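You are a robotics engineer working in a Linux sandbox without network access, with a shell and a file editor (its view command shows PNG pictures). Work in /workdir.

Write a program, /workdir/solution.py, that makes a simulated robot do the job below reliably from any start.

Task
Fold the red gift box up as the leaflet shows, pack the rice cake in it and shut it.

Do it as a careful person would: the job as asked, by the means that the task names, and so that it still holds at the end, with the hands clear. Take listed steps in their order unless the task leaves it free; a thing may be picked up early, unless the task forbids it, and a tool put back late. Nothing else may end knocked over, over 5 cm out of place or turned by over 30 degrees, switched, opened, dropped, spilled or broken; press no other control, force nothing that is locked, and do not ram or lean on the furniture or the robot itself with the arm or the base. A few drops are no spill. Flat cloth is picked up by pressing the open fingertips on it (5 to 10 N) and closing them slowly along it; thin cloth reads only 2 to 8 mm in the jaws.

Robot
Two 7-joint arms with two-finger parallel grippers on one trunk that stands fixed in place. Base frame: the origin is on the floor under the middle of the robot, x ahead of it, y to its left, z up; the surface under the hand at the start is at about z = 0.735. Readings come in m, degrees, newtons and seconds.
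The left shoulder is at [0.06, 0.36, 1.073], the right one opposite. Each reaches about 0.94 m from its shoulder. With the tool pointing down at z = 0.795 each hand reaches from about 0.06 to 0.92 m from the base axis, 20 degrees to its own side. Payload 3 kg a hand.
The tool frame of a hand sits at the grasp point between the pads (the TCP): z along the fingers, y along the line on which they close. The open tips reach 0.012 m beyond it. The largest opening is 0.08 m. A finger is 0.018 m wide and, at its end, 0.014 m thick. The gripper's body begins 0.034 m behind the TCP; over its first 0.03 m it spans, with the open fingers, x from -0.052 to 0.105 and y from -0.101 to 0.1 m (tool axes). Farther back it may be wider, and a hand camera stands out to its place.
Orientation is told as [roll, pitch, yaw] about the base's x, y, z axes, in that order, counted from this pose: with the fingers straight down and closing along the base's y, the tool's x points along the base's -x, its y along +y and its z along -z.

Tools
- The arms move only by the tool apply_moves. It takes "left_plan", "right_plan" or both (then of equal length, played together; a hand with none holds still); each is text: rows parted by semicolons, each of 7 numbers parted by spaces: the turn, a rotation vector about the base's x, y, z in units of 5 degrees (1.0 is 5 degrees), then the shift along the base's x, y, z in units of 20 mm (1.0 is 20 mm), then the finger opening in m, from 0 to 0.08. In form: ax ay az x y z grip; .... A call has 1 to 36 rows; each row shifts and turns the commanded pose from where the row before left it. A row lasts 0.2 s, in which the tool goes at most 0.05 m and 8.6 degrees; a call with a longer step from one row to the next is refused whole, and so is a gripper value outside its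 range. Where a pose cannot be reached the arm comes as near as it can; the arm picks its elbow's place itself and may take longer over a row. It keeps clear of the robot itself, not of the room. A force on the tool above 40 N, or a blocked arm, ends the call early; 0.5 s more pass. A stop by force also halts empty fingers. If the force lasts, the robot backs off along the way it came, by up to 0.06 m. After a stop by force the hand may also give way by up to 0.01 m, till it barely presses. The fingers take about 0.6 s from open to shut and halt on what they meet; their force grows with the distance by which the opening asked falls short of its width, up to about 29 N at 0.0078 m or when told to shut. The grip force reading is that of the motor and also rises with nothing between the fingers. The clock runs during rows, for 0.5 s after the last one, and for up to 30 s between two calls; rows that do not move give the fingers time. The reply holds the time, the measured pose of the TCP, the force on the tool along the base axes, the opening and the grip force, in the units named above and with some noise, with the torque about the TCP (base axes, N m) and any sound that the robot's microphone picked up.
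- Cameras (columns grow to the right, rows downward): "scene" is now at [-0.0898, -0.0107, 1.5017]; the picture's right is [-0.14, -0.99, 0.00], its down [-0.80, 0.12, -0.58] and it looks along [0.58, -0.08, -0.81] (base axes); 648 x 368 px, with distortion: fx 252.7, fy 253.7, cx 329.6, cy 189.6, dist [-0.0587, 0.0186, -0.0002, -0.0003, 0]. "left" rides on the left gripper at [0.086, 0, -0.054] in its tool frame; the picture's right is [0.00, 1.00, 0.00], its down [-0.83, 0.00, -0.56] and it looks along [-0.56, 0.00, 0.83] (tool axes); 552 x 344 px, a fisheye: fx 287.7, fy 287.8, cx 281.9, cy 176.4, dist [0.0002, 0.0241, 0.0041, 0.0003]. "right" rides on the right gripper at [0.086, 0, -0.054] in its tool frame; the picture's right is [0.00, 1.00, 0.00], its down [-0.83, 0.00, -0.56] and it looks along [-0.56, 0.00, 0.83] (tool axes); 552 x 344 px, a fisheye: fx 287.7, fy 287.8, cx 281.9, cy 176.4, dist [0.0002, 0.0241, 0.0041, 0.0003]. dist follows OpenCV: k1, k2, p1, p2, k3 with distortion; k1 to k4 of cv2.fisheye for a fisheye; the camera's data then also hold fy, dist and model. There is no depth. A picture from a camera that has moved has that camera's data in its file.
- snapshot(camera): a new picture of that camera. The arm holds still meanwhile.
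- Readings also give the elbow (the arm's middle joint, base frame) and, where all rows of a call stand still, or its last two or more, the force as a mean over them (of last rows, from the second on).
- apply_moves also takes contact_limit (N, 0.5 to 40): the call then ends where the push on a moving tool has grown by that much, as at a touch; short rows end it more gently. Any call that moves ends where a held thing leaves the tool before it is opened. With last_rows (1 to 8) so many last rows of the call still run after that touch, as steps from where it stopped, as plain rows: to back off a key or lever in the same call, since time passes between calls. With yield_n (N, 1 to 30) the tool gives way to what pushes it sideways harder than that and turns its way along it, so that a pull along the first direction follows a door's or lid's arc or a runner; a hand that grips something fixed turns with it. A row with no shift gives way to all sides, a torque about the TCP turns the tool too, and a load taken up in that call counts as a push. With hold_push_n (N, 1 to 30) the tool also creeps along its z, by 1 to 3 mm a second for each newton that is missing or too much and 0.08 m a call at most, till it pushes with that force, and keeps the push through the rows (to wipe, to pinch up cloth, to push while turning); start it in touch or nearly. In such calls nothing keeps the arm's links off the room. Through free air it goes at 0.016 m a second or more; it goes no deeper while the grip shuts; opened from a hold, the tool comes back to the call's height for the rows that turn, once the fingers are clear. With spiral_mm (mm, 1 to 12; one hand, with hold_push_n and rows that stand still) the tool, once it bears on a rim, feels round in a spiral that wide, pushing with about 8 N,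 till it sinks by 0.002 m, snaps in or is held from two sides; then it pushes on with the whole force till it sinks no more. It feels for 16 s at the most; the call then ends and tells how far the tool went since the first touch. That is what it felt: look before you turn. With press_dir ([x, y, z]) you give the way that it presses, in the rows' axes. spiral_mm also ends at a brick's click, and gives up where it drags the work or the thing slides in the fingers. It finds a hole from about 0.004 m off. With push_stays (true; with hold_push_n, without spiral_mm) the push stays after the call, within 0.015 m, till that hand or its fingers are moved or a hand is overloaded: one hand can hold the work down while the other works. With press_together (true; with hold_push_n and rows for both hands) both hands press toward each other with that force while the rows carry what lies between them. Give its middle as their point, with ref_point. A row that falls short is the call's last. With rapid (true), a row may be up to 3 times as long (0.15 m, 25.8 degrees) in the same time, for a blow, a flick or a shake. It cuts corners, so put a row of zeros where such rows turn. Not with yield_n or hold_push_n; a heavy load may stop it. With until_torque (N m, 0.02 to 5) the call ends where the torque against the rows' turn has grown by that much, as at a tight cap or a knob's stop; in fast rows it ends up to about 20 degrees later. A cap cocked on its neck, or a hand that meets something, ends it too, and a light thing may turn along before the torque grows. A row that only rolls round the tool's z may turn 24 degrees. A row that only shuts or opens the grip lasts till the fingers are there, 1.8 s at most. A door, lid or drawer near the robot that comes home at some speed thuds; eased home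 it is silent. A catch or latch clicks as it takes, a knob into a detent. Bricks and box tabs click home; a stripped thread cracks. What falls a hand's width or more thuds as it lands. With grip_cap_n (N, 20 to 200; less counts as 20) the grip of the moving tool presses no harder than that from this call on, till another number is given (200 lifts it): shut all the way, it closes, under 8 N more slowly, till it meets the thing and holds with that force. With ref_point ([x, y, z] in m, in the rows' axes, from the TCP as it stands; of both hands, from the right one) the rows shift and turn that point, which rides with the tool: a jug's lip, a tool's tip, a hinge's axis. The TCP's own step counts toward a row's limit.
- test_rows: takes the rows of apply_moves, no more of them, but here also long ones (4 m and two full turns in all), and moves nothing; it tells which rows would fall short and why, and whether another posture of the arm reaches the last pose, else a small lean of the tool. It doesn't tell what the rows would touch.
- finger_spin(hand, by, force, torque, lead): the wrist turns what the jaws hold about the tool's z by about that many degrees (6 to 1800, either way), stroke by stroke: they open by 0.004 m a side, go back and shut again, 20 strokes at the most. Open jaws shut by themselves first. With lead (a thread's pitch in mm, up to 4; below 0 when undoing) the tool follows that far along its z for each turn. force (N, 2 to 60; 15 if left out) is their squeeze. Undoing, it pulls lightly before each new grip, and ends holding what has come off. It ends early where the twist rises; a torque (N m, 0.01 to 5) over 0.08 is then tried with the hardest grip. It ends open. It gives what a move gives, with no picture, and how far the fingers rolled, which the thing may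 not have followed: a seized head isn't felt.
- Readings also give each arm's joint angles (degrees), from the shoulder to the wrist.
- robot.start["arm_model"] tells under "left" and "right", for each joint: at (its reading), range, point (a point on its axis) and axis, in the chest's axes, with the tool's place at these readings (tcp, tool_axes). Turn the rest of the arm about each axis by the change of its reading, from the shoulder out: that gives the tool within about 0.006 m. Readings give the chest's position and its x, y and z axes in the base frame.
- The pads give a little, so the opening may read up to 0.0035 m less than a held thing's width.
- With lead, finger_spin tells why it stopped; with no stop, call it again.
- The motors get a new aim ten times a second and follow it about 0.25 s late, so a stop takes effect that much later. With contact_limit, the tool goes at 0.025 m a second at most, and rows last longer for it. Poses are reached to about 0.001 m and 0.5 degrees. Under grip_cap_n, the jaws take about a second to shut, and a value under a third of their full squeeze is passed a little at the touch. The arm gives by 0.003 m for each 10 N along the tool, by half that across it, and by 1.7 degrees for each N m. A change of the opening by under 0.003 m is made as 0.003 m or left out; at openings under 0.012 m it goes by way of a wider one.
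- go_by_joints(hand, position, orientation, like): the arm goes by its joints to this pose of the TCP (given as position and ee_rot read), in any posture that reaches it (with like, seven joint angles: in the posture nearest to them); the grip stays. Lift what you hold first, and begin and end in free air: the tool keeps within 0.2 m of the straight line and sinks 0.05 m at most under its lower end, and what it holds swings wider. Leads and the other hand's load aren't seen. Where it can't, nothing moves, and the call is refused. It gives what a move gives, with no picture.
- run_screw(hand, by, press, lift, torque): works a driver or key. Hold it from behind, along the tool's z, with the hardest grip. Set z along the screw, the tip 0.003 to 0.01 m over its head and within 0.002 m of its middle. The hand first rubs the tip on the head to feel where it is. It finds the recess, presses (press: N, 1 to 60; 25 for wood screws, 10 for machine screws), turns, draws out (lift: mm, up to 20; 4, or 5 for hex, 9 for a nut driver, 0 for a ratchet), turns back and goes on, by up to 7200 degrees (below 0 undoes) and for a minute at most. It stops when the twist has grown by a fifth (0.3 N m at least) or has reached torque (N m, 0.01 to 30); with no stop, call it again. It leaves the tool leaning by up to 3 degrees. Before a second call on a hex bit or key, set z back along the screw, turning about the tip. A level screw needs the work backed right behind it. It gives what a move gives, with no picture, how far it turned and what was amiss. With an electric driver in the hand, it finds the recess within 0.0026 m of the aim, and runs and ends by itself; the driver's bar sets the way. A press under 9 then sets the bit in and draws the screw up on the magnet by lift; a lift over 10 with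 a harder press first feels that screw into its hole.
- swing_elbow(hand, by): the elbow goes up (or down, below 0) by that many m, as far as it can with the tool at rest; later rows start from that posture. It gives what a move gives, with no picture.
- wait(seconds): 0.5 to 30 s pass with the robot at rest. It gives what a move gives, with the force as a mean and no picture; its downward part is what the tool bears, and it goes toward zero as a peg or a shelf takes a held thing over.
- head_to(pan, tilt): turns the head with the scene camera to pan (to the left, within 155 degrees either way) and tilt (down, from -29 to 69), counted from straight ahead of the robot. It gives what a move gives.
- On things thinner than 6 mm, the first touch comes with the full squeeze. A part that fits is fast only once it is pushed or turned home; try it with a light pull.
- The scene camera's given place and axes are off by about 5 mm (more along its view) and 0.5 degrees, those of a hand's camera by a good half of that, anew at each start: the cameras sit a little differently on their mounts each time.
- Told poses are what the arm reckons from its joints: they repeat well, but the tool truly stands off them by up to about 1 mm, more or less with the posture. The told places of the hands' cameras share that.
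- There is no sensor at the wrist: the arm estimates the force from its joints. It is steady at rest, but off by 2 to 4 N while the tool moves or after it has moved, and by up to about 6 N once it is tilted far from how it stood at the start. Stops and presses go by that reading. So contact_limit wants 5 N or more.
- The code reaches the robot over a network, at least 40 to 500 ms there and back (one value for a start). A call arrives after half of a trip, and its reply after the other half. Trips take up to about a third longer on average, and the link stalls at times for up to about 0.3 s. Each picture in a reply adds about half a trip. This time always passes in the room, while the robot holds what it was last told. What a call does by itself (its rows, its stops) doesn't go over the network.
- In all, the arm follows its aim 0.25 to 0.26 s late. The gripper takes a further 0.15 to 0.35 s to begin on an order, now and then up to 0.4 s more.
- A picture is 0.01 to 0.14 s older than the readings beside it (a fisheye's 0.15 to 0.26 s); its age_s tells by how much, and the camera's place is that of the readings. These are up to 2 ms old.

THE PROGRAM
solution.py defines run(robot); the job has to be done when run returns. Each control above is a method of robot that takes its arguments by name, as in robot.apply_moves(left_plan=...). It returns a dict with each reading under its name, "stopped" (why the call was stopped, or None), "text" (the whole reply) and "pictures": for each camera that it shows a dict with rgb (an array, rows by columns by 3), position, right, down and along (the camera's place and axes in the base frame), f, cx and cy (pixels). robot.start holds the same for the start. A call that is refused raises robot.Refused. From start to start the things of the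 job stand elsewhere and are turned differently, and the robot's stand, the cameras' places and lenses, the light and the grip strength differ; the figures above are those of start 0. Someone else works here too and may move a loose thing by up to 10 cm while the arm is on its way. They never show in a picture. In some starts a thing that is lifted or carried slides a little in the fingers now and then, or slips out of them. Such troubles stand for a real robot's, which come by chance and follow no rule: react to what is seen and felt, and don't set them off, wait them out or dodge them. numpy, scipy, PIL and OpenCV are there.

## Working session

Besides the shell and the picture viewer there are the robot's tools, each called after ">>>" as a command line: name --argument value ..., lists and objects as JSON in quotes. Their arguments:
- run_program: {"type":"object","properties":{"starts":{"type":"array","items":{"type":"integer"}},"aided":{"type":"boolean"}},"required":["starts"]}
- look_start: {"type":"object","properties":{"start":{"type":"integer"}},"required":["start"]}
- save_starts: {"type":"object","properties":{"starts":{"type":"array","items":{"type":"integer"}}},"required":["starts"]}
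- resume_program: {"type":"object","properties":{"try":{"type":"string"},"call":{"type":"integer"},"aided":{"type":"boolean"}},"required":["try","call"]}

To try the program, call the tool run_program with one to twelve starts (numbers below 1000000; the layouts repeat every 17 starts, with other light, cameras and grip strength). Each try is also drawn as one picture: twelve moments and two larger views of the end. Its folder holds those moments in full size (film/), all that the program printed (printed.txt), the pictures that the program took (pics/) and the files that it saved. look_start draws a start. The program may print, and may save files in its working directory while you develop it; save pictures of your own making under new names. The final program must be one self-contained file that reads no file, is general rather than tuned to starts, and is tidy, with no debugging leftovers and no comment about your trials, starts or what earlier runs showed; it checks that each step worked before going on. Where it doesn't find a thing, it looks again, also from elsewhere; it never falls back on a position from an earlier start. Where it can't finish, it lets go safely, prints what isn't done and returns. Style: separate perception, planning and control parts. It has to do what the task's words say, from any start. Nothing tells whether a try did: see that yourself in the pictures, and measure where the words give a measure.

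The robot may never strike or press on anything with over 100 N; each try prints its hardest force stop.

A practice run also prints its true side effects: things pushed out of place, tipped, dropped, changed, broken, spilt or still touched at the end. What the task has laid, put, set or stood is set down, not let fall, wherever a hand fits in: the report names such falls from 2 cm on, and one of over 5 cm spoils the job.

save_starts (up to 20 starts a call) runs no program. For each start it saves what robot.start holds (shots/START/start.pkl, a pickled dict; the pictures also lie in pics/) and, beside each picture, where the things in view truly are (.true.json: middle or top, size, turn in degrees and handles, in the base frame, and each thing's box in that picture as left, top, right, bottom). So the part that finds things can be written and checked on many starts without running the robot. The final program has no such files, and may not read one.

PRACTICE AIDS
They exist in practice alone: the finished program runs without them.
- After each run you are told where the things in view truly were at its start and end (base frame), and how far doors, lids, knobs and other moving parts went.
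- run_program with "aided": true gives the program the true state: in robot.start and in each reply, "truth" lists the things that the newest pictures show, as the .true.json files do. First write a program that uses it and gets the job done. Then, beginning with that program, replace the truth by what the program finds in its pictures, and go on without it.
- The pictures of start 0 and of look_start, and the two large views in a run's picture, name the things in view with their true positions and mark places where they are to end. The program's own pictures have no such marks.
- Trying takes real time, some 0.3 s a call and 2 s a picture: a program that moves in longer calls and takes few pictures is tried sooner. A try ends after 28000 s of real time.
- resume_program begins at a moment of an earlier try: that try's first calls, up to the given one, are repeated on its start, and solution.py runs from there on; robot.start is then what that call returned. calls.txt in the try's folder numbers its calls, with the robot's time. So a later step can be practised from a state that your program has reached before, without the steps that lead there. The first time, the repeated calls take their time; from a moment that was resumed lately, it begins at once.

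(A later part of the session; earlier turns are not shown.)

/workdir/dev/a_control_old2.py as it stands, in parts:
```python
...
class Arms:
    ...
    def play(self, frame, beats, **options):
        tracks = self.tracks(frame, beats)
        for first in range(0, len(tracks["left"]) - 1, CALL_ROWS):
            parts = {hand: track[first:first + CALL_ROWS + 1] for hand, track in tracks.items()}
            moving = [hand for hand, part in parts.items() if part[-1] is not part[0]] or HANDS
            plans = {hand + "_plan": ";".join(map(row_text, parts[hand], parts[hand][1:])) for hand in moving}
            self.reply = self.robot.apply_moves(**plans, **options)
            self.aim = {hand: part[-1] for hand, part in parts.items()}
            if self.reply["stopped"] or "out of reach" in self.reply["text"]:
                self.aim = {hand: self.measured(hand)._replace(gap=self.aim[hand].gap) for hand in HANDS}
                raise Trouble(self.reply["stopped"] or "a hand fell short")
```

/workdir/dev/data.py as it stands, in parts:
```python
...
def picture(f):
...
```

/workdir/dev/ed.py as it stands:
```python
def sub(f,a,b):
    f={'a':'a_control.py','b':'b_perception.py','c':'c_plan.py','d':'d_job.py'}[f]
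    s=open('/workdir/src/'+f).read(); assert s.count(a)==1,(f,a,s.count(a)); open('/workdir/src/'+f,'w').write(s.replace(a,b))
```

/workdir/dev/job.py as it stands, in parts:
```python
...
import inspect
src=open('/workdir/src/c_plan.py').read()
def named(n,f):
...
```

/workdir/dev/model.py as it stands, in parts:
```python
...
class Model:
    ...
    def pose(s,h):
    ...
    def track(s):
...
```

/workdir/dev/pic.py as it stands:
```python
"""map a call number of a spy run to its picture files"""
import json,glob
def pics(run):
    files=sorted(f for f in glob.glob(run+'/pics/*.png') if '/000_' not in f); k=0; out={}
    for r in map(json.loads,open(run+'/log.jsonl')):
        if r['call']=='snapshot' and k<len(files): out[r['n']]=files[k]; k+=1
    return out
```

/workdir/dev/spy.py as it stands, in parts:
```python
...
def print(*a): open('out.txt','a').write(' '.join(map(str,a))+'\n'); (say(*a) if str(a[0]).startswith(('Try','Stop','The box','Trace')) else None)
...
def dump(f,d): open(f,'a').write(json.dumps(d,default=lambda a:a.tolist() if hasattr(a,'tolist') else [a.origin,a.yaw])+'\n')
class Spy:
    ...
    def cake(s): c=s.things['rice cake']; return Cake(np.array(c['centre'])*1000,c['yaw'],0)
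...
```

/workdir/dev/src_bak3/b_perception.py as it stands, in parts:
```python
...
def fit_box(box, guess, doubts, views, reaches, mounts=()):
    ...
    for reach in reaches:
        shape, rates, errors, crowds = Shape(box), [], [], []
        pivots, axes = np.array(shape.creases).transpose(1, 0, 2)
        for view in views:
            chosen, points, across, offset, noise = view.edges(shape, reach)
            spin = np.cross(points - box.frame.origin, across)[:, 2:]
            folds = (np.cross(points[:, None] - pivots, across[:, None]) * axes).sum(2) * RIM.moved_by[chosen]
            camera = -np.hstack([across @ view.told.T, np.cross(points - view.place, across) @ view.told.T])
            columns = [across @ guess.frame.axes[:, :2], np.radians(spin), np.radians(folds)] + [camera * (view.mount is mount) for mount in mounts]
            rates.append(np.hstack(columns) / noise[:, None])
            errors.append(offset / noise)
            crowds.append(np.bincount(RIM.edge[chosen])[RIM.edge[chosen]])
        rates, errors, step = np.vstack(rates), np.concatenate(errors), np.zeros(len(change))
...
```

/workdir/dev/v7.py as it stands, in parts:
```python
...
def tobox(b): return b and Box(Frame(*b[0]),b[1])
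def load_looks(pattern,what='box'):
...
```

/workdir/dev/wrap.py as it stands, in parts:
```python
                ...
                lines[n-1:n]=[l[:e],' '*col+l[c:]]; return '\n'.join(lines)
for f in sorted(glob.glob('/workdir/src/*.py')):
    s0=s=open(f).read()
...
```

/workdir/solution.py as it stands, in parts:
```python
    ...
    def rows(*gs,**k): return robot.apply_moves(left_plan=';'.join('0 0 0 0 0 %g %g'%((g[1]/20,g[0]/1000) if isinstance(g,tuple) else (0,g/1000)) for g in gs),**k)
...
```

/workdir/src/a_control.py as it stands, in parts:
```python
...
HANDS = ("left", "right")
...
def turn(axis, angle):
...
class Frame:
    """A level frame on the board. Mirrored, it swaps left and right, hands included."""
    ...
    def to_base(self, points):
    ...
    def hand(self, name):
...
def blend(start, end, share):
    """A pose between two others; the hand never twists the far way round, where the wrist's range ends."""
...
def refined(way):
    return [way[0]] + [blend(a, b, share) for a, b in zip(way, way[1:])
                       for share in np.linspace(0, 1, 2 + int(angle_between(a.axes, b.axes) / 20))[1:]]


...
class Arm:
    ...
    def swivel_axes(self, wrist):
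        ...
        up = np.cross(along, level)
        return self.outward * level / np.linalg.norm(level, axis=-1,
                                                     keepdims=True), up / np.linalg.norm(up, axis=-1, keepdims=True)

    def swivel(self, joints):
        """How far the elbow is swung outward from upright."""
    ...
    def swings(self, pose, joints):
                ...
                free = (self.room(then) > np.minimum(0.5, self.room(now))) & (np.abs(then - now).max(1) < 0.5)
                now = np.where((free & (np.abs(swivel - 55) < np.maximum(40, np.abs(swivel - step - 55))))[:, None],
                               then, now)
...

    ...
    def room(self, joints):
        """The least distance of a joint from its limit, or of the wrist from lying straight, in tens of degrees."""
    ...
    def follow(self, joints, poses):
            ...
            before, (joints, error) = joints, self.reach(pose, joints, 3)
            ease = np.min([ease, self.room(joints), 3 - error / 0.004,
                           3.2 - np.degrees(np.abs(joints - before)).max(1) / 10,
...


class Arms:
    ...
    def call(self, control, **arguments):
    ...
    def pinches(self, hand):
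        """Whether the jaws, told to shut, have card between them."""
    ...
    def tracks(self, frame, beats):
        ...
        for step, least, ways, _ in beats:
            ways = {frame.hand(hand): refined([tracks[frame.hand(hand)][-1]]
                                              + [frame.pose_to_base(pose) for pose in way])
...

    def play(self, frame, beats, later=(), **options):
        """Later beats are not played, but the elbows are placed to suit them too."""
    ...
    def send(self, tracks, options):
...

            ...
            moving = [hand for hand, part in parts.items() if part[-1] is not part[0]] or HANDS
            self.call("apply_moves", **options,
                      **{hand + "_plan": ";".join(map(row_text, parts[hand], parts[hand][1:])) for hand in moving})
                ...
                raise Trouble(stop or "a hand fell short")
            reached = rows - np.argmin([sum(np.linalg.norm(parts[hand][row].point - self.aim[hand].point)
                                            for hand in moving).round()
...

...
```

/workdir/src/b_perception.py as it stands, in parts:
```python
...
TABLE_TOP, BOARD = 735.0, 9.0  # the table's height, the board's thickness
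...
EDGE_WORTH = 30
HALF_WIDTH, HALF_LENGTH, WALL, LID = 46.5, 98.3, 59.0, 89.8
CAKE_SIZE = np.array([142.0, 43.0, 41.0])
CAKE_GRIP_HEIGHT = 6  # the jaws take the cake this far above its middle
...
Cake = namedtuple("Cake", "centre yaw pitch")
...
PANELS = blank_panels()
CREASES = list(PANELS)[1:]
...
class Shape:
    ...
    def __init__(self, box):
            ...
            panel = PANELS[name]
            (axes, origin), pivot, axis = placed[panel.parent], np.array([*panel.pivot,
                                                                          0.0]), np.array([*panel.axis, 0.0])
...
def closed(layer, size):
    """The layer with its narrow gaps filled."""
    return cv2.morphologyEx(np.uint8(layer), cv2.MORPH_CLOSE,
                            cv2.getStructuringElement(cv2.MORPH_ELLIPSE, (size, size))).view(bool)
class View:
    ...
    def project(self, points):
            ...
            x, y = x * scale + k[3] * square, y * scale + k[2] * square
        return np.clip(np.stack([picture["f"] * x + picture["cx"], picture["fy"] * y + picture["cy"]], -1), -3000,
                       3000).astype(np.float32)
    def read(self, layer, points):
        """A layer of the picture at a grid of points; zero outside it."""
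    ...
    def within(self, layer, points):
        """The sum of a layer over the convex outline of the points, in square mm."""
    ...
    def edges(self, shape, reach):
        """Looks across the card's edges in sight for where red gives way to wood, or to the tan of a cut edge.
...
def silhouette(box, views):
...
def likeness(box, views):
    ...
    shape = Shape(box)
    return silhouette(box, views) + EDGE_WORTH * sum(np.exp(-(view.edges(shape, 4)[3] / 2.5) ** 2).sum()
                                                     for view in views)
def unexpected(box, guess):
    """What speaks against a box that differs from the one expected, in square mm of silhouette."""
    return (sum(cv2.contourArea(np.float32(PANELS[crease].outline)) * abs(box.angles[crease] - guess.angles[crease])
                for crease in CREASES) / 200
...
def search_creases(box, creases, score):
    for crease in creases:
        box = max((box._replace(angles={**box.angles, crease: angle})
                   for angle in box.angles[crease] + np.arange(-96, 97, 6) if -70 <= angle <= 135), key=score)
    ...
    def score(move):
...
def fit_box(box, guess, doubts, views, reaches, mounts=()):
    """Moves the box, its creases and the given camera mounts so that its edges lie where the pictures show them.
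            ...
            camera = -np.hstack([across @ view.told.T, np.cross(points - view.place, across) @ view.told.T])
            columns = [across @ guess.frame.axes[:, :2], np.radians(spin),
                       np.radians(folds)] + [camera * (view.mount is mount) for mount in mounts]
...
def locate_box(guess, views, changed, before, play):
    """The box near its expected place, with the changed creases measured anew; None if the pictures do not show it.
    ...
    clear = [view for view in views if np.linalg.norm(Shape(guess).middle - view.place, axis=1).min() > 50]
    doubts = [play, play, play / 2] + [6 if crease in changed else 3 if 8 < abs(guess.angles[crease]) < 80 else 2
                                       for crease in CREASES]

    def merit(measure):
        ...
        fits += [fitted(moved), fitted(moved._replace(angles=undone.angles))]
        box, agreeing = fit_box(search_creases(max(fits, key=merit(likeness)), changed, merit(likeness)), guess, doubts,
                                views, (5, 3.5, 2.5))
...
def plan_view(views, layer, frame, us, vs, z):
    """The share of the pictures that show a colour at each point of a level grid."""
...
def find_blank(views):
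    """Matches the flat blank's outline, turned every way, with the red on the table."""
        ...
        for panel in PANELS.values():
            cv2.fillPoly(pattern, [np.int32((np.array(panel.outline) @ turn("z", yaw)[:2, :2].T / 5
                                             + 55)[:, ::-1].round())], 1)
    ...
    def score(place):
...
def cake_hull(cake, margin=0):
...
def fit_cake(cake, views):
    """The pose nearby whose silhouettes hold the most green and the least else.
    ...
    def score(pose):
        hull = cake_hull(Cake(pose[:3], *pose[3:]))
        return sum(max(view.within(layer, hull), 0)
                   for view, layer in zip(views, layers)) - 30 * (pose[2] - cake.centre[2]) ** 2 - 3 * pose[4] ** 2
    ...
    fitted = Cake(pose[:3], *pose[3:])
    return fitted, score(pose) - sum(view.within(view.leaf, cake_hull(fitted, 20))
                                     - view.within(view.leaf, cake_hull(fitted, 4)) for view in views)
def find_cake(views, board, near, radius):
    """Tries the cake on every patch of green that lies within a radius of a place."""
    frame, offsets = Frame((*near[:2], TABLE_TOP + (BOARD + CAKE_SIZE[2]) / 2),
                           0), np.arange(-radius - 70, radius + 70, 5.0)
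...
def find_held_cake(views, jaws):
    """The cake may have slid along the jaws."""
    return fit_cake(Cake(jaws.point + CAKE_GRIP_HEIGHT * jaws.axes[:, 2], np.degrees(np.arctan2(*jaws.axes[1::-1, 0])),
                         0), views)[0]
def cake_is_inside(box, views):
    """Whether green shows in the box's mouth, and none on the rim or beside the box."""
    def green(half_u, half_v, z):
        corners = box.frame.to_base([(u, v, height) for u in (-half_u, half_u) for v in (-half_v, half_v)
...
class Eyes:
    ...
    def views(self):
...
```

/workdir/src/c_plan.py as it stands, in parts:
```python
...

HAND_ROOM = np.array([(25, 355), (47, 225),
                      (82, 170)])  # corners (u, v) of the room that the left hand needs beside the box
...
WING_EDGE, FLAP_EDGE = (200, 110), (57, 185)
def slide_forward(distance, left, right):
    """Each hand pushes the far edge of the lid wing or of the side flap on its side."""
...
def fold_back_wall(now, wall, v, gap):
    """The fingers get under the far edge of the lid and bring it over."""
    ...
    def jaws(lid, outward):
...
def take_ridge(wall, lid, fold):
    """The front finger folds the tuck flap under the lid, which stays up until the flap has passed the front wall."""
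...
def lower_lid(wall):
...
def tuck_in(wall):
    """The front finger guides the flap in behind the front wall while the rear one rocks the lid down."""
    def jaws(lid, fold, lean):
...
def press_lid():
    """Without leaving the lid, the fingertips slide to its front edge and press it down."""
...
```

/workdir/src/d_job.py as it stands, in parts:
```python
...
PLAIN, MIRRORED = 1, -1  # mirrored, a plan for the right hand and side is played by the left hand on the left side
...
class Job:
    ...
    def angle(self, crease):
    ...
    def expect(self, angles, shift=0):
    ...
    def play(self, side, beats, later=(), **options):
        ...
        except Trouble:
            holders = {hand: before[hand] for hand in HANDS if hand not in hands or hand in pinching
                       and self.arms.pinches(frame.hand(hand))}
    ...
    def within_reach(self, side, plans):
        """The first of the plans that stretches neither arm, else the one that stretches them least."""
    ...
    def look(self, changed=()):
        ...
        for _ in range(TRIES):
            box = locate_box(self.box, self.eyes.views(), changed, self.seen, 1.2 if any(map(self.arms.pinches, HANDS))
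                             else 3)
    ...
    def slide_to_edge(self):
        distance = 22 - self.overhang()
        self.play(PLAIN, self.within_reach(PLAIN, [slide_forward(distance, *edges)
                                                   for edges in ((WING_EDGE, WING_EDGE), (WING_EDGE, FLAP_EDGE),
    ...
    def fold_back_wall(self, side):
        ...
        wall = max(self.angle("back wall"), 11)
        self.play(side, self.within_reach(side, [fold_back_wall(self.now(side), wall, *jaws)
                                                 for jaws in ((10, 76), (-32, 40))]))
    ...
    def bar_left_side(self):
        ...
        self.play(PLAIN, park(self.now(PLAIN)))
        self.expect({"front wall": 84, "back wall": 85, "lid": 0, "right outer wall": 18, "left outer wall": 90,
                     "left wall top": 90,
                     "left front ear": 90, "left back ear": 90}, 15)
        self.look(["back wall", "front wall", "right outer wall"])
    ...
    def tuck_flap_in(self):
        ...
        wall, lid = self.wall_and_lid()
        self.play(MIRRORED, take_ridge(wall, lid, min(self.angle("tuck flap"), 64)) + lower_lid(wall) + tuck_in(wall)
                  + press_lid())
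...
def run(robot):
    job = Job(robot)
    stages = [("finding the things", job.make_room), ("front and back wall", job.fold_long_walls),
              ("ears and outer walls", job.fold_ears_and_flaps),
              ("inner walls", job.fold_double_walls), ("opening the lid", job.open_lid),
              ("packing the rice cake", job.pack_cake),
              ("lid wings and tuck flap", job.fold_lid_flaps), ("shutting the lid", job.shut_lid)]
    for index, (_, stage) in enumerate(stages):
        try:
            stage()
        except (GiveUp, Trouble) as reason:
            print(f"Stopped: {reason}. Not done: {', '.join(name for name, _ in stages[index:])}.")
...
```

```bash
cd /workdir; cat > /tmp/e.py <<'E'
import ast,re
exec(open('/workdir/dev/ed.py').read())
f='/workdir/src/c_plan.py'; s=open(f).read(); t0=ast.dump(ast.parse(s))
L=s.split('\n')
R=[n for n in ast.walk(ast.parse(s)) if isinstance(n,ast.Return) and isinstance(n.value,ast.List) and n.end_lineno>n.lineno]
for n in sorted(R,key=lambda n:-n.lineno):
    els=[re.sub(r'\s*\n\s*',' ',ast.get_source_segment(s,e)) for e in n.value.elts]; pad=' '*(n.col_offset+8)
    L[n.lineno-1:n.end_lineno]=(' '*n.col_offset+'return ['+(',\n'+pad).join(els)+']').split('\n')
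s='\n'.join(L); assert ast.dump(ast.parse(s))==t0; open(f,'w').write(s)
def rx(k,start,new,nlines):
    f='/workdir/src/'+{'a':'a_control','b':'b_perception','c':'c_plan','d':'d_job'}[k]+'.py'; L=open(f).read().split('\n')
    i=[j for j,l in enumerate(L) if l.strip().startswith(start)]; assert len(i)==1,(start,i); i=i[0]
    L[i:i+nlines]=new.strip('\n').split('\n'); open(f,'w').write('\n'.join(L))
rx('a','return self.outward * level / np','''
        level, up = (axis / np.linalg.norm(axis, axis=-1, keepdims=True) for axis in (level, up))
        return self.outward * level, up''',2)
rx('a','now = np.where((free &','''
                useful = np.abs(swivel - 55) < np.maximum(40, np.abs(swivel - step - 55))
                now = np.where((free & useful)[:, None], then, now)''',2)
rx('a','ease = np.min([ease','''
            stride = np.degrees(np.abs(joints - before)).max(1)
            ease = np.min([ease, self.room(joints), 3 - error / 0.004, 3.2 - stride / 10, self.swivel(joints) / 12], 0)''',3)
rx('a','ways = {frame.hand(hand): refined(','''
            ways = {frame.hand(hand): refined([tracks[frame.hand(hand)][-1], *map(frame.pose_to_base, way)])''',2)
rx('a','self.call("apply_moves", **options,','''
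            plans = {hand + "_plan": ";".join(map(row_text, parts[hand], parts[hand][1:])) for hand in moving}
            self.call("apply_moves", **plans, **options)''',2)
rx('a','reached = rows - np.argmin','''
            tracks = self.rest_of(tracks, rows, moving)

    def rest_of(self, tracks, rows, moving):
        """The tracks from where the hands were stopped, which may be a little before the end of so many rows."""
        def distance(row):
            return sum(np.linalg.norm(tracks[hand][row].point - self.aim[hand].point) for hand in moving).round()
        reached = min(range(rows, 0, -1), key=distance)
        return {hand: [self.aim[hand], *(blend(self.aim[hand], track[reached], share) for share in (1 / 3, 2 / 3)),
                       *track[reached:]] for hand, track in tracks.items()}''',6)
rx('b','(axes, origin), pivot, axis =','''
            axes, origin = placed[panel.parent]
            pivot, axis = np.array([*panel.pivot, 0.0]), np.array([*panel.axis, 0.0])''',2)
rx('b','return cv2.morphologyEx(np.uint8(layer)','''
    disc = cv2.getStructuringElement(cv2.MORPH_ELLIPSE, (size, size))
    return cv2.morphologyEx(np.uint8(layer), cv2.MORPH_CLOSE, disc).view(bool)''',2)
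rx('b','return np.clip(np.stack([picture["f"]','''
        pixels = np.stack([picture["f"] * x + picture["cx"], picture["fy"] * y + picture["cy"]], -1)
        return np.clip(pixels, -3000, 3000).astype(np.float32)''',2)
rx('b','return silhouette(box, views) + EDGE_WORTH','''
    met = sum(np.exp(-(view.edges(shape, 4)[3] / 2.5) ** 2).sum() for view in views)
    return silhouette(box, views) + EDGE_WORTH * met''',2)
rx('b','return (sum(cv2.contourArea','''
    swept = sum(cv2.contourArea(np.float32(PANELS[crease].outline)) * abs(box.angles[crease] - guess.angles[crease])
                for crease in CREASES)
    return swept / 200 + 20 * np.linalg.norm(box.frame.origin - guess.frame.origin)''',3)
rx('b','box = max((box._replace(angles','''
        angles = [angle for angle in box.angles[crease] + np.arange(-96, 97, 6) if -70 <= angle <= 135]
        box = max((box._replace(angles={**box.angles, crease: angle}) for angle in angles), key=score)''',2)
rx('b','columns = [across @','''
            columns = [across @ guess.frame.axes[:, :2], np.radians(spin), np.radians(folds)]
            columns += [camera * (view.mount is mount) for mount in mounts]''',2)
rx('b','doubts = [play, play','''
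    doubts = [play, play, play / 2]
    doubts += [6 if crease in changed else 3 if 8 < abs(guess.angles[crease]) < 80 else 2 for crease in CREASES]''',2)
rx('b','box, agreeing = fit_box(search_creases(max','''
        best = search_creases(max(fits, key=merit(likeness)), changed, merit(likeness))
        box, agreeing = fit_box(best, guess, doubts, views, (5, 3.5, 2.5))''',2)
rx('b','cv2.fillPoly(pattern,','''
            corners = np.array(panel.outline) @ turn("z", yaw)[:2, :2].T / 5 + 55
            cv2.fillPoly(pattern, [np.int32(corners[:, ::-1].round())], 1)
        weights = 2 * pattern - cv2.dilate(pattern, np.ones((9, 9)))
        _, match, _, (column, row) = cv2.minMaxLoc(cv2.matchTemplate(red, weights, cv2.TM_CCORR))''',5)
rx('b','return sum(max(view.within(layer, hull), 0)','''
        green = sum(max(view.within(layer, hull), 0) for view, layer in zip(views, layers))
        return green - 30 * (pose[2] - cake.centre[2]) ** 2 - 3 * pose[4] ** 2''',2)
rx('b','return fitted, score(pose) - sum','''
    around = [view.within(view.leaf, cake_hull(fitted, 20)) - view.within(view.leaf, cake_hull(fitted, 4))
              for view in views]
    return fitted, score(pose) - sum(around)''',2)
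rx('b','frame, offsets = Frame((*near[:2]','''
    frame = Frame((*near[:2], TABLE_TOP + (BOARD + CAKE_SIZE[2]) / 2), 0)
    offsets = np.arange(-radius - 70, radius + 70, 5.0)
    green = np.uint8(plan_view(views, "green", frame, offsets, offsets, 0) > 0.55)
    green = cv2.morphologyEx(green, cv2.MORPH_CLOSE, np.ones((3, 3)))''',4)
rx('b','return fit_cake(Cake(jaws.point','''
    yaw = np.degrees(np.arctan2(*jaws.axes[1::-1, 0]))
    return fit_cake(Cake(jaws.point + CAKE_GRIP_HEIGHT * jaws.axes[:, 2], yaw, 0), views)[0]''',2)
rx('b','def green(half_u, half_v, z):','''
    def green(margin):
        corners = [(u * (HALF_WIDTH + margin), v * (HALF_LENGTH + margin), WALL) for u in (-1, 1) for v in (-1, 1)]
        return sum(view.within(view.leaf, box.frame.to_base(corners)) for view in views)
    return green(6) > 1200 and green(40) < 1.15 * green(6)''',6)
rx('c','HAND_ROOM = np.array','''
HAND_ROOM = np.array([(25, 355), (47, 225), (82, 170)])  # corners (u, v) of the left hand's room beside the box''',2)
rx('d','holders = {hand: before[hand]','''
            pinching = {hand for hand in pinching if self.arms.pinches(frame.hand(hand))}
            holders = {hand: before[hand] for hand in HANDS if hand not in hands or hand in pinching}''',2)
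rx('d','box = locate_box(self.box','''
            held = any(map(self.arms.pinches, HANDS))
            box = locate_box(self.box, self.eyes.views(), changed, self.seen, 1.2 if held else 3)''',2)
rx('d','self.play(PLAIN, self.within_reach(PLAIN, [slide_forward','''
        choices = (WING_EDGE, WING_EDGE), (WING_EDGE, FLAP_EDGE), (FLAP_EDGE, WING_EDGE)
        self.play(PLAIN, self.within_reach(PLAIN, [slide_forward(distance, *edges) for edges in choices]))''',3)
rx('d','self.play(side, self.within_reach(side, [fold_back_wall','''
        plans = [fold_back_wall(self.now(side), wall, v, gap) for v, gap in ((10, 76), (-32, 40))]
        self.play(side, self.within_reach(side, plans))''',2)
rx('d','self.expect({"front wall": 84,','''
        self.expect({"front wall": 84, "back wall": 85, "lid": 0, "right outer wall": 18,
                     "left outer wall": 90, "left wall top": 90, "left front ear": 90, "left back ear": 90}, 15)''',3)
rx('d','self.play(MIRRORED, take_ridge(wall, lid','''
        fold = min(self.angle("tuck flap"), 64)
        self.play(MIRRORED, take_ridge(wall, lid, fold) + lower_lid(wall) + tuck_in(wall) + press_lid())''',2)
rx('d','stages = [("finding the things"','''
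    stages = [("finding the things", job.make_room),
              ("front and back wall", job.fold_long_walls),
              ("ears and outer walls", job.fold_ears_and_flaps),
              ("inner walls", job.fold_double_walls),
              ("opening the lid", job.open_lid),
              ("packing the rice cake", job.pack_cake),
              ("lid wings and tuck flap", job.fold_lid_flaps),
              ("shutting the lid", job.shut_lid)]''',5)
E
python3 /tmp/e.py; python3 dev/wrap.py go; python3 dev/build.py; wc solution.py; sed -n '/def send/,/def spread/p' src/a_control.py; sed -n '/^def cake_is_inside/,/^class Eyes/p;/^def find_blank/,/^BOARD_HALF/p' src/b_perception.py; tail -22 src/d_job.py;  export OMP_NUM_THREADS=1 OPENBLAS_NUM_THREADS=1; (NOISE=1 python3 dev/job.py 3 7 | cut -c1-300) & (NOISE=1 python3 dev/job.py 15 2| cut -c1-400); wait
```

```text
 1970 10109 89628 solution.py
    def send(self, tracks, options):
        """Sends the tracks as rows.

        Card that gives way in the jaws is reported as a thing lost, and a hand that presses may be stopped by a jolt:
        the rows go on after the first kind of stop, and twice after the second.
        """
        jolts = 0
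        while len(tracks["left"]) > 1:
            parts = {hand: track[:CALL_ROWS + 1] for hand, track in tracks.items()}
            moving = [hand for hand, part in parts.items() if part[-1] is not part[0]] or HANDS
            plans = {hand + "_plan": ";".join(map(row_text, parts[hand], parts[hand][1:])) for hand in moving}
            self.call("apply_moves", **plans, **options)
            stop = self.reply["stopped"] or ""
            self.aim = {hand: part[-1] for hand, part in parts.items()}
            if not stop and "out of reach" not in self.reply["text"]:
                tracks = {hand: track[CALL_ROWS:] for hand, track in tracks.items()}
                continue
            rows = min([len(parts["left"]) - 1] + [int(row) for row in re.findall(r"row (\d+)", stop)])
            for hand in HANDS if stop else moving:
                self.aim[hand] = self.measured(hand)._replace(gap=parts[hand][rows].gap)
            jolts += "held thing left" not in stop
            if not stop or jolts > 2 or "contact_limit" in options:
                raise Trouble(stop or "a hand fell short")
            tracks = self.rest_of(tracks, rows, moving)

    def rest_of(self, tracks, rows, moving):
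        """The tracks from where the hands were stopped, which may be a little before the end of so many rows."""
        def distance(row):
            return sum(np.linalg.norm(tracks[hand][row].point - self.aim[hand].point) for hand in moving).round()
        reached = min(range(rows, 0, -1), key=distance)
        return {hand: [self.aim[hand], *(blend(self.aim[hand], track[reached], share) for share in (1 / 3, 2 / 3)),
                       *track[reached:]] for hand, track in tracks.items()}

    def spread_elbows(self):
def find_blank(views):
    """Matches the flat blank's outline, turned every way, with the red on the table."""
    red = plan_view(views, "red", GROUND, *GROUND_GRID, CARD)
    matches = []
    for yaw in range(-90, 91, 5):
        pattern = np.zeros((111, 111), np.float32)
        for panel in PANELS.values():
            corners = np.array(panel.outline) @ turn("z", yaw)[:2, :2].T / 5 + 55
            cv2.fillPoly(pattern, [np.int32(corners[:, ::-1].round())], 1)
        weights = 2 * pattern - cv2.dilate(pattern, np.ones((9, 9)))
        _, match, _, (column, row) = cv2.minMaxLoc(cv2.matchTemplate(red, weights, cv2.TM_CCORR))
        matches.append((match / pattern.sum(), GROUND_GRID[0][row + 55], GROUND_GRID[1][column + 55], yaw))
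    match, x, y, yaw = max(matches)
    return Box(GROUND.moved(x, y, yaw=yaw), FLAT) if match > 0.5 else None


BOARD_HALF = np.array([310.0, 275.0])
def cake_is_inside(box, views):
    """Whether green shows in the box's mouth, and none on the rim or beside the box."""
    def green(margin):
        corners = [(u * (HALF_WIDTH + margin), v * (HALF_LENGTH + margin), WALL) for u in (-1, 1) for v in (-1, 1)]
        return sum(view.within(view.leaf, box.frame.to_base(corners)) for view in views)
    return green(6) > 1200 and green(40) < 1.15 * green(6)


def lid_is_down(box, views):
    """Whether the gold print on the lid shows in the box's mouth."""
    mouth = level_grid(box.frame, np.arange(-38, 20, 2), np.arange(-76, 77, 2), WALL + CARD)
    return np.median([view.read(view.wood, mouth).mean() for view in views]) > 0.17


class Eyes:
            self.arms.play(GROUND, draw_back(self.arms.aimed(GROUND), HANDS))


def run(robot):
    job = Job(robot)
    stages = [("finding the things", job.make_room),
              ("front and back wall", job.fold_long_walls),
              ("ears and outer walls", job.fold_ears_and_flaps),
              ("inner walls", job.fold_double_walls),
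              ("opening the lid", job.open_lid),
              ("packing the rice cake", job.pack_cake),
              ("lid wings and tuck flap", job.fold_lid_flaps),
              ("shutting the lid", job.shut_lid)]
    for index, (_, stage) in enumerate(stages):
        try:
            stage()
        except (GiveUp, Trouble) as reason:
            print(f"Stopped: {reason}. Not done: {', '.join(name for name, _ in stages[index:])}.")
            with contextlib.suppress(Trouble):
                job.let_go()
            return
    print("The box is folded, packed and shut.")
The box is folded, packed and shut.
== 15 t=323 [ 446. -218.] F=87 B=88 Lid=92 T=87 []
The box is folded, packed and shut.
== 2 t=327 [ 446. -159.] F=87 B=88 Lid=92 T=87 []
The box is folded, packed and shut.
== 3 t=326 [ 448. -192.] F=87 B=88 Lid=92 T=87 ['fold_ear:!Lblack/Rbody=11']
The box is folded, packed and shut.
== 7 t=345 [551. -38.] F=87 B=88 Lid=92 T=87 []
```

```bash
cd /workdir; export OMP_NUM_THREADS=1 OPENBLAS_NUM_THREADS=1; cat > dev/x5.py <<'E'
exec(open('/workdir/dev/v7.py').read().split("if __name__")[0])
for x in load_looks('046_start103')[::4]:
    b=locate_box(x.guess,x.views(),x.changed,*x.raw['more']); print(x.n,np.abs(b.frame.origin-x.got.frame.origin).max().round(3),max(abs(b.angles[c]-x.got.angles[c]) for c in CREASES).round(3),end=' | ')
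for x in load_looks('046_start10[35]','cake'):
    if x.n<20: continue
    c=find_cake(x.views(),Frame(*x.raw['board']),np.array(x.raw['near']),x.raw['radius']); print(x.n,c.centre-x.raw['got'][0],end=' | ')
for x in load_looks('046_start10[35]','inside'):
    print(x.n,cake_is_inside(tobox(x.raw['guess']),x.views()),x.raw['got'],end=' | ')
for x in load_looks('046_start10[35]','held'):
    j=x.raw['jaws']; print(find_held_cake(x.views(),Pose(np.array(j[0]),np.array(j[1]),j[2])).centre-x.raw['got'][0])
print(find_blank(load_looks('046_start103')[0].views()).frame.origin)
E
python3 dev/x5.py; python3 dev/build.py spy ASSIST=0
```

```text
18 0.0 0.0 | 43 0.0 0.0 | 60 0.0 0.0 | 79 0.0 0.0 | 106 0.0 0.0 | 133 0.0 0.0 | 175 0.0 0.0 | 195 0.0 0.0 | 137 [0. 0. 0.] | 145 [ 2. -0.  0.] | 167 [ 1. -0. -0.] | 158 True True | 163 False False | 188 True True | [0. 0. 0.]
[-1.  0.  0.]
[375. -85. 744.]
```

>>> run_program --starts '[204,206,207,209,210,211,213,214,215,217,218,219]' --aided true

```text
start 204: the program ran to its end; ended at 452 s after 241 calls; force stops 0; side effects: none; picture: runs/053_start204/film.png
truly, at the start (base frame, m): red gift box middle [0.386, -0.191, 0.745], turned -89.0 degrees; rice cake middle [0.488, 0.083, 0.765], turned -3.0 degrees; red gift box inside top [0.39, -0.191, 0.747], turned -89.0 degrees; red gift box left inner wall middle [0.382, 0.001, 0.745], turned to -0.0 degrees (shut 90.0, open 0.0); red gift box right wall top middle [0.389, -0.352, 0.745], turned to -0.0 degrees (shut 90.0, open 0.0); red gift box left back ear middle [0.458, -0.075, 0.745], turned to 0.0 degrees (shut 90.0, open 0.0); red gift box right inner wall middle [0.39, -0.384, 0.745], turned to -0.0 degrees (shut 90.0, open 0.0);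 red gift box right outer wall middle [0.388, -0.319, 0.745], turned to 0.0 degrees (shut 90.0, open 0.0); red gift box left wall top middle [0.383, -0.031, 0.745], turned to -0.0 degrees (shut 90.0, open 0.0); red gift box left lid wing middle [0.534, -0.08, 0.745], turned to 0.0 degrees (shut 90.0, open 0.0); red gift box right front ear middle [0.314, -0.308, 0.745], turned to -0.0 degrees (shut 90.0, open 0.0); red gift box left outer wall middle [0.383, -0.063, 0.745], turned to 0.0 degrees (shut 90.0, open 0.0); red gift box right back ear middle [0.462, -0.305, 0.745], turned to 0.0 degrees (shut 90.0, open 0.0); red gift box right lid wing middle [0.538, -0.297, 0.745], turned to 0.0 degrees (shut 90.0, open 0.0); red gift box front wall middle [0.31, -0.193, 0.745], turned to 0.0 degrees (shut 90.0, open 0.0); red gift box left front ear middle [0.309, -0.078, 0.745], turned to -0.0 degrees (shut 90.0, open 0.0)
truly, at the end (base frame, m): red gift box right wall top middle [0.467, -0.256, 0.805], turned to 88.5 degrees (shut 90.0, open 0.0); red gift box left wall top middle [0.471, -0.066, 0.805], turned to 83.1 degrees (shut 90.0, open 0.0); red gift box right outer wall middle [0.467, -0.259, 0.775], turned to 89.5 degrees (shut 90.0, open 0.0); red gift box left outer wall middle [0.471, -0.062, 0.775], turned to 89.6 degrees (shut 90.0, open 0.0); red gift box right inner wall middle [0.467, -0.252, 0.776], turned to 90.8 degrees (shut 90.0, open 0.0); red gift box left inner wall middle [0.471, -0.069, 0.777], turned to 96.2 degrees (shut 90.0, open 0.0); red gift box lid middle [0.47, -0.161, 0.803], turned to 91.5 degrees (shut 90.0, open 0.0); red gift box front wall middle [0.422, -0.16, 0.775], turned to 89.7 degrees (shut 90.0, open 0.0); gift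 box work board middle [0.571, -0.188, 0.739], turned -89.0 degrees; gift box leaflet middle [0.751, -0.184, 0.877], turned -89.0 degrees
truly, parts that move: red gift box left inner wall turns from 90 (shut) to 0 (open) degrees: -0 at the start, -0 to 99.1 on the way, 96.2 at the end; red gift box right wall top turns from 90 (shut) to 0 (open) degrees: -0 at the start, -0 to 92.4 on the way, 88.5 at the end; red gift box left back ear turns from 90 (shut) to 0 (open) degrees: 0 at the start, 0 to 90.4 on the way, 89.4 at the end; red gift box right inner wall turns from 90 (shut) to 0 (open) degrees: -0 at the start, -0 to 109.8 on the way, 90.8 at the end; red gift box right outer wall turns from 90 (shut) to 0 (open) degrees: 0 at the start, 0 to 90.4 on the way, 89.5 at the end; red gift box left wall top turns from 90 (shut) to 0 (open) degrees: -0 at the start, -0.3 to 98.1 on the way, 83.1 at the end; red gift box left lid wing turns from 90 (shut) to 0 (open) degrees: 0 at the start, 0 to 109 on the way, 88.9 at the end; red gift box right front ear turns from 90 (shut) to 0 (open) degrees: -0 at the start, -0 to 90 on the way, 89.4 at the end
The box is folded, packed and shut.

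start 206: the program ran to its end; ended at 398 s after 220 calls; force stops 0; side effects: none; picture: runs/053_start206/film.png
truly, at the start (base frame, m): red gift box middle [0.37, -0.021, 0.745], turned -90.0 degrees; rice cake middle [0.546, 0.253, 0.765], turned -139.0 degrees; red gift box inside top [0.374, -0.021, 0.747], turned -90.0 degrees; gift box leaflet middle [0.734, -0.019, 0.877], turned -90.0 degrees; red gift box right lid wing middle [0.52, -0.128, 0.745], turned to 0.0 degrees (shut 90.0, open 0.0); red gift box left inner wall middle [0.369, 0.172, 0.745], turned to -0.0 degrees (shut 90.0, open 0.0); red gift box right back ear middle [0.445, -0.135, 0.745], turned to 0.0 degrees (shut 90.0, open 0.0); red gift box tuck flap middle [0.591, -0.02, 0.745], turned to -0.0 degrees (shut 90.0, open 0.0); red gift box left lid wing middle [0.52, 0.088, 0.745], turned to 0.0 degrees (shut 90.0, open 0.0); red gift box left wall top middle [0.37, 0.14, 0.745], turned to -0.0 degrees (shut 90.0, open 0.0); red gift box left back ear middle [0.444, 0.095, 0.745], turned to 0.0 degrees (shut 90.0, open 0.0); gift box work board middle [0.555, -0.02, 0.739], turned -90.0 degrees; red gift box lid middle [0.521, -0.02, 0.745], turned to -0.0 degrees (shut 90.0, open 0.0); red gift box left outer wall middle [0.37, 0.107, 0.745], turned to 0.0 degrees (shut 90.0, open 0.0); red gift box right inner wall middle [0.371, -0.213, 0.745], turned to -0.0 degrees (shut 90.0, open 0.0); red gift box right wall top middle [0.371, -0.181, 0.745], turned to -0.0 degrees (shut 90.0, open 0.0)
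truly, at the end (base frame, m): red gift box right wall top middle [0.448, -0.256, 0.805], turned to 83.1 degrees (shut 90.0, open 0.0); red gift box left wall top middle [0.441, -0.065, 0.805], turned to 83.1 degrees (shut 90.0, open 0.0); red gift box right outer wall middle [0.448, -0.259, 0.775], turned to 89.6 degrees (shut 90.0, open 0.0); red gift box left outer wall middle [0.44, -0.062, 0.775], turned to 89.6 degrees (shut 90.0, open 0.0); red gift box left lid wing middle [0.443, -0.073, 0.782], turned to 88.9 degrees (shut 90.0, open 0.0); red gift box right inner wall middle [0.448, -0.252, 0.777], turned to 96.2 degrees (shut 90.0, open 0.0); red gift box left inner wall middle [0.441, -0.069, 0.777], turned to 96.2 degrees (shut 90.0, open 0.0); gift box work board middle [0.555, -0.02, 0.739], turned -90.0 degrees; red gift box lid middle [0.446, -0.161, 0.803], turned to 91.5 degrees (shut 90.0, open 0.0); red gift box tuck flap middle [0.401, -0.162, 0.776], turned to 88.0 degrees (shut 90.0, open 0.0); red gift box front wall middle [0.397, -0.162, 0.775], turned to 89.4 degrees (shut 90.0, open 0.0); gift box leaflet middle [0.734, -0.019, 0.877], turned -90.0 degrees
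truly, parts that move: red gift box right lid wing turns from 90 (shut) to 0 (open) degrees: 0 at the start, -0.8 to 111 on the way, 88.9 at the end; red gift box left inner wall turns from 90 (shut) to 0 (open) degrees: -0 at the start, -0 to 108.9 on the way, 96.2 at the end; red gift box right back ear turns from 90 (shut) to 0 (open) degrees: 0 at the start, -0.1 to 90 on the way, 89.4 at the end; red gift box tuck flap turns from 90 (shut) to 0 (open) degrees: -0 at the start, -1.5 to 130 on the way, 88 at the end; red gift box left lid wing turns from 90 (shut) to 0 (open) degrees: 0 at the start, 0 to 113.2 on the way, 88.9 at the end; red gift box left wall top turns from 90 (shut) to 0 (open) degrees: -0 at the start, -0.3 to 98 on the way, 83.1 at the end; red gift box left back ear turns from 90 (shut) to 0 (open) degrees: 0 at the start, 0 to 93.3 on the way, 89.4 at the end; red gift box lid turns from 90 (shut) to 0 (open) degrees: -0 at the start, -51.7 to 91.5 on the way, 91.5 at the end
The box is folded, packed and shut.

start 207: the program ran to its end; ended at 62 s after 41 calls; force stops 0; side effects: none; picture: runs/053_start207/film.png
truly, at the start (base frame, m): red gift box middle [0.409, -0.23, 0.745], turned -88.0 degrees; rice cake middle [0.55, 0.029, 0.765], turned -34.0 degrees; red gift box inside top [0.413, -0.23, 0.747], turned -88.0 degrees; red gift box right inner wall middle [0.415, -0.423, 0.745], turned to -0.0 degrees (shut 90.0, open 0.0); red gift box right wall top middle [0.414, -0.391, 0.745], turned to -0.0 degrees (shut 90.0, open 0.0); red gift box right outer wall middle [0.413, -0.358, 0.745], turned to 0.0 degrees (shut 90.0, open 0.0); red gift box right back ear middle [0.487, -0.343, 0.745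], turned to 0.0 degrees (shut 90.0, open 0.0); red gift box right front ear middle [0.338, -0.347, 0.745], turned to -0.0 degrees (shut 90.0, open 0.0); red gift box right lid wing middle [0.562, -0.334, 0.745], turned to 0.0 degrees (shut 90.0, open 0.0); red gift box left lid wing middle [0.556, -0.117, 0.745], turned to 0.0 degrees (shut 90.0, open 0.0); red gift box left inner wall middle [0.404, -0.037, 0.745], turned to -0.0 degrees (shut 90.0, open 0.0); red gift box left back ear middle [0.48, -0.113, 0.745], turned to 0.0 degrees (shut 90.0, open 0.0); red gift box back wall middle [0.485, -0.228, 0.745], turned to -0.0 degrees (shut 90.0, open 0.0); red gift box left wall top middle [0.405, -0.069, 0.745], turned to -0.0 degrees (shut 90.0, open 0.0); red gift box front wall middle [0.333, -0.232, 0.745], turned to 0.0 degrees (shut 90.0, open 0.0); red gift box left outer wall middle [0.405, -0.102, 0.745], turned to 0.0 degrees (shut 90.0, open 0.0)
truly, at the end (base frame, m): red gift box middle [0.368, -0.232, 0.745], turned -88.0 degrees; rice cake middle [0.55, 0.029, 0.765], turned -34.0 degrees; red gift box inside top [0.372, -0.232, 0.747], turned -88.0 degrees; red gift box right back ear middle [0.446, -0.344, 0.745], turned to 0.0 degrees (shut 90.0, open 0.0); red gift box front wall middle [0.292, -0.235, 0.745], turned to -0.0 degrees (shut 90.0, open 0.0); red gift box right lid wing middle [0.522, -0.335, 0.746], turned to 0.0 degrees (shut 90.0, open 0.0); red gift box right outer wall middle [0.372, -0.36, 0.745], turned to 0.0 degrees (shut 90.0, open 0.0); red gift box back wall middle [0.444, -0.229, 0.745], turned to 0.0 degrees (shut 90.0, open 0.0); red gift box right wall top middle [0.373, -0.393, 0.746], turned to 0.0 degrees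 (shut 90.0, open 0.0); red gift box left front ear middle [0.289, -0.12, 0.745], turned to 0.0 degrees (shut 90.0, open 0.0); red gift box lid middle [0.518, -0.227, 0.746], turned to 0.0 degrees (shut 90.0, open 0.0); red gift box right inner wall middle [0.375, -0.425, 0.746], turned to 0.0 degrees (shut 90.0, open 0.0); red gift box right front ear middle [0.297, -0.35, 0.745], turned to 0.0 degrees (shut 90.0, open 0.0); red gift box left outer wall middle [0.363, -0.104, 0.745], turned to 0.0 degrees (shut 90.0, open 0.0); red gift box tuck flap middle [0.589, -0.224, 0.746], turned to 0.0 degrees (shut 90.0, open 0.0); gift box work board middle [0.594, -0.224, 0.739], turned -88.0 degrees
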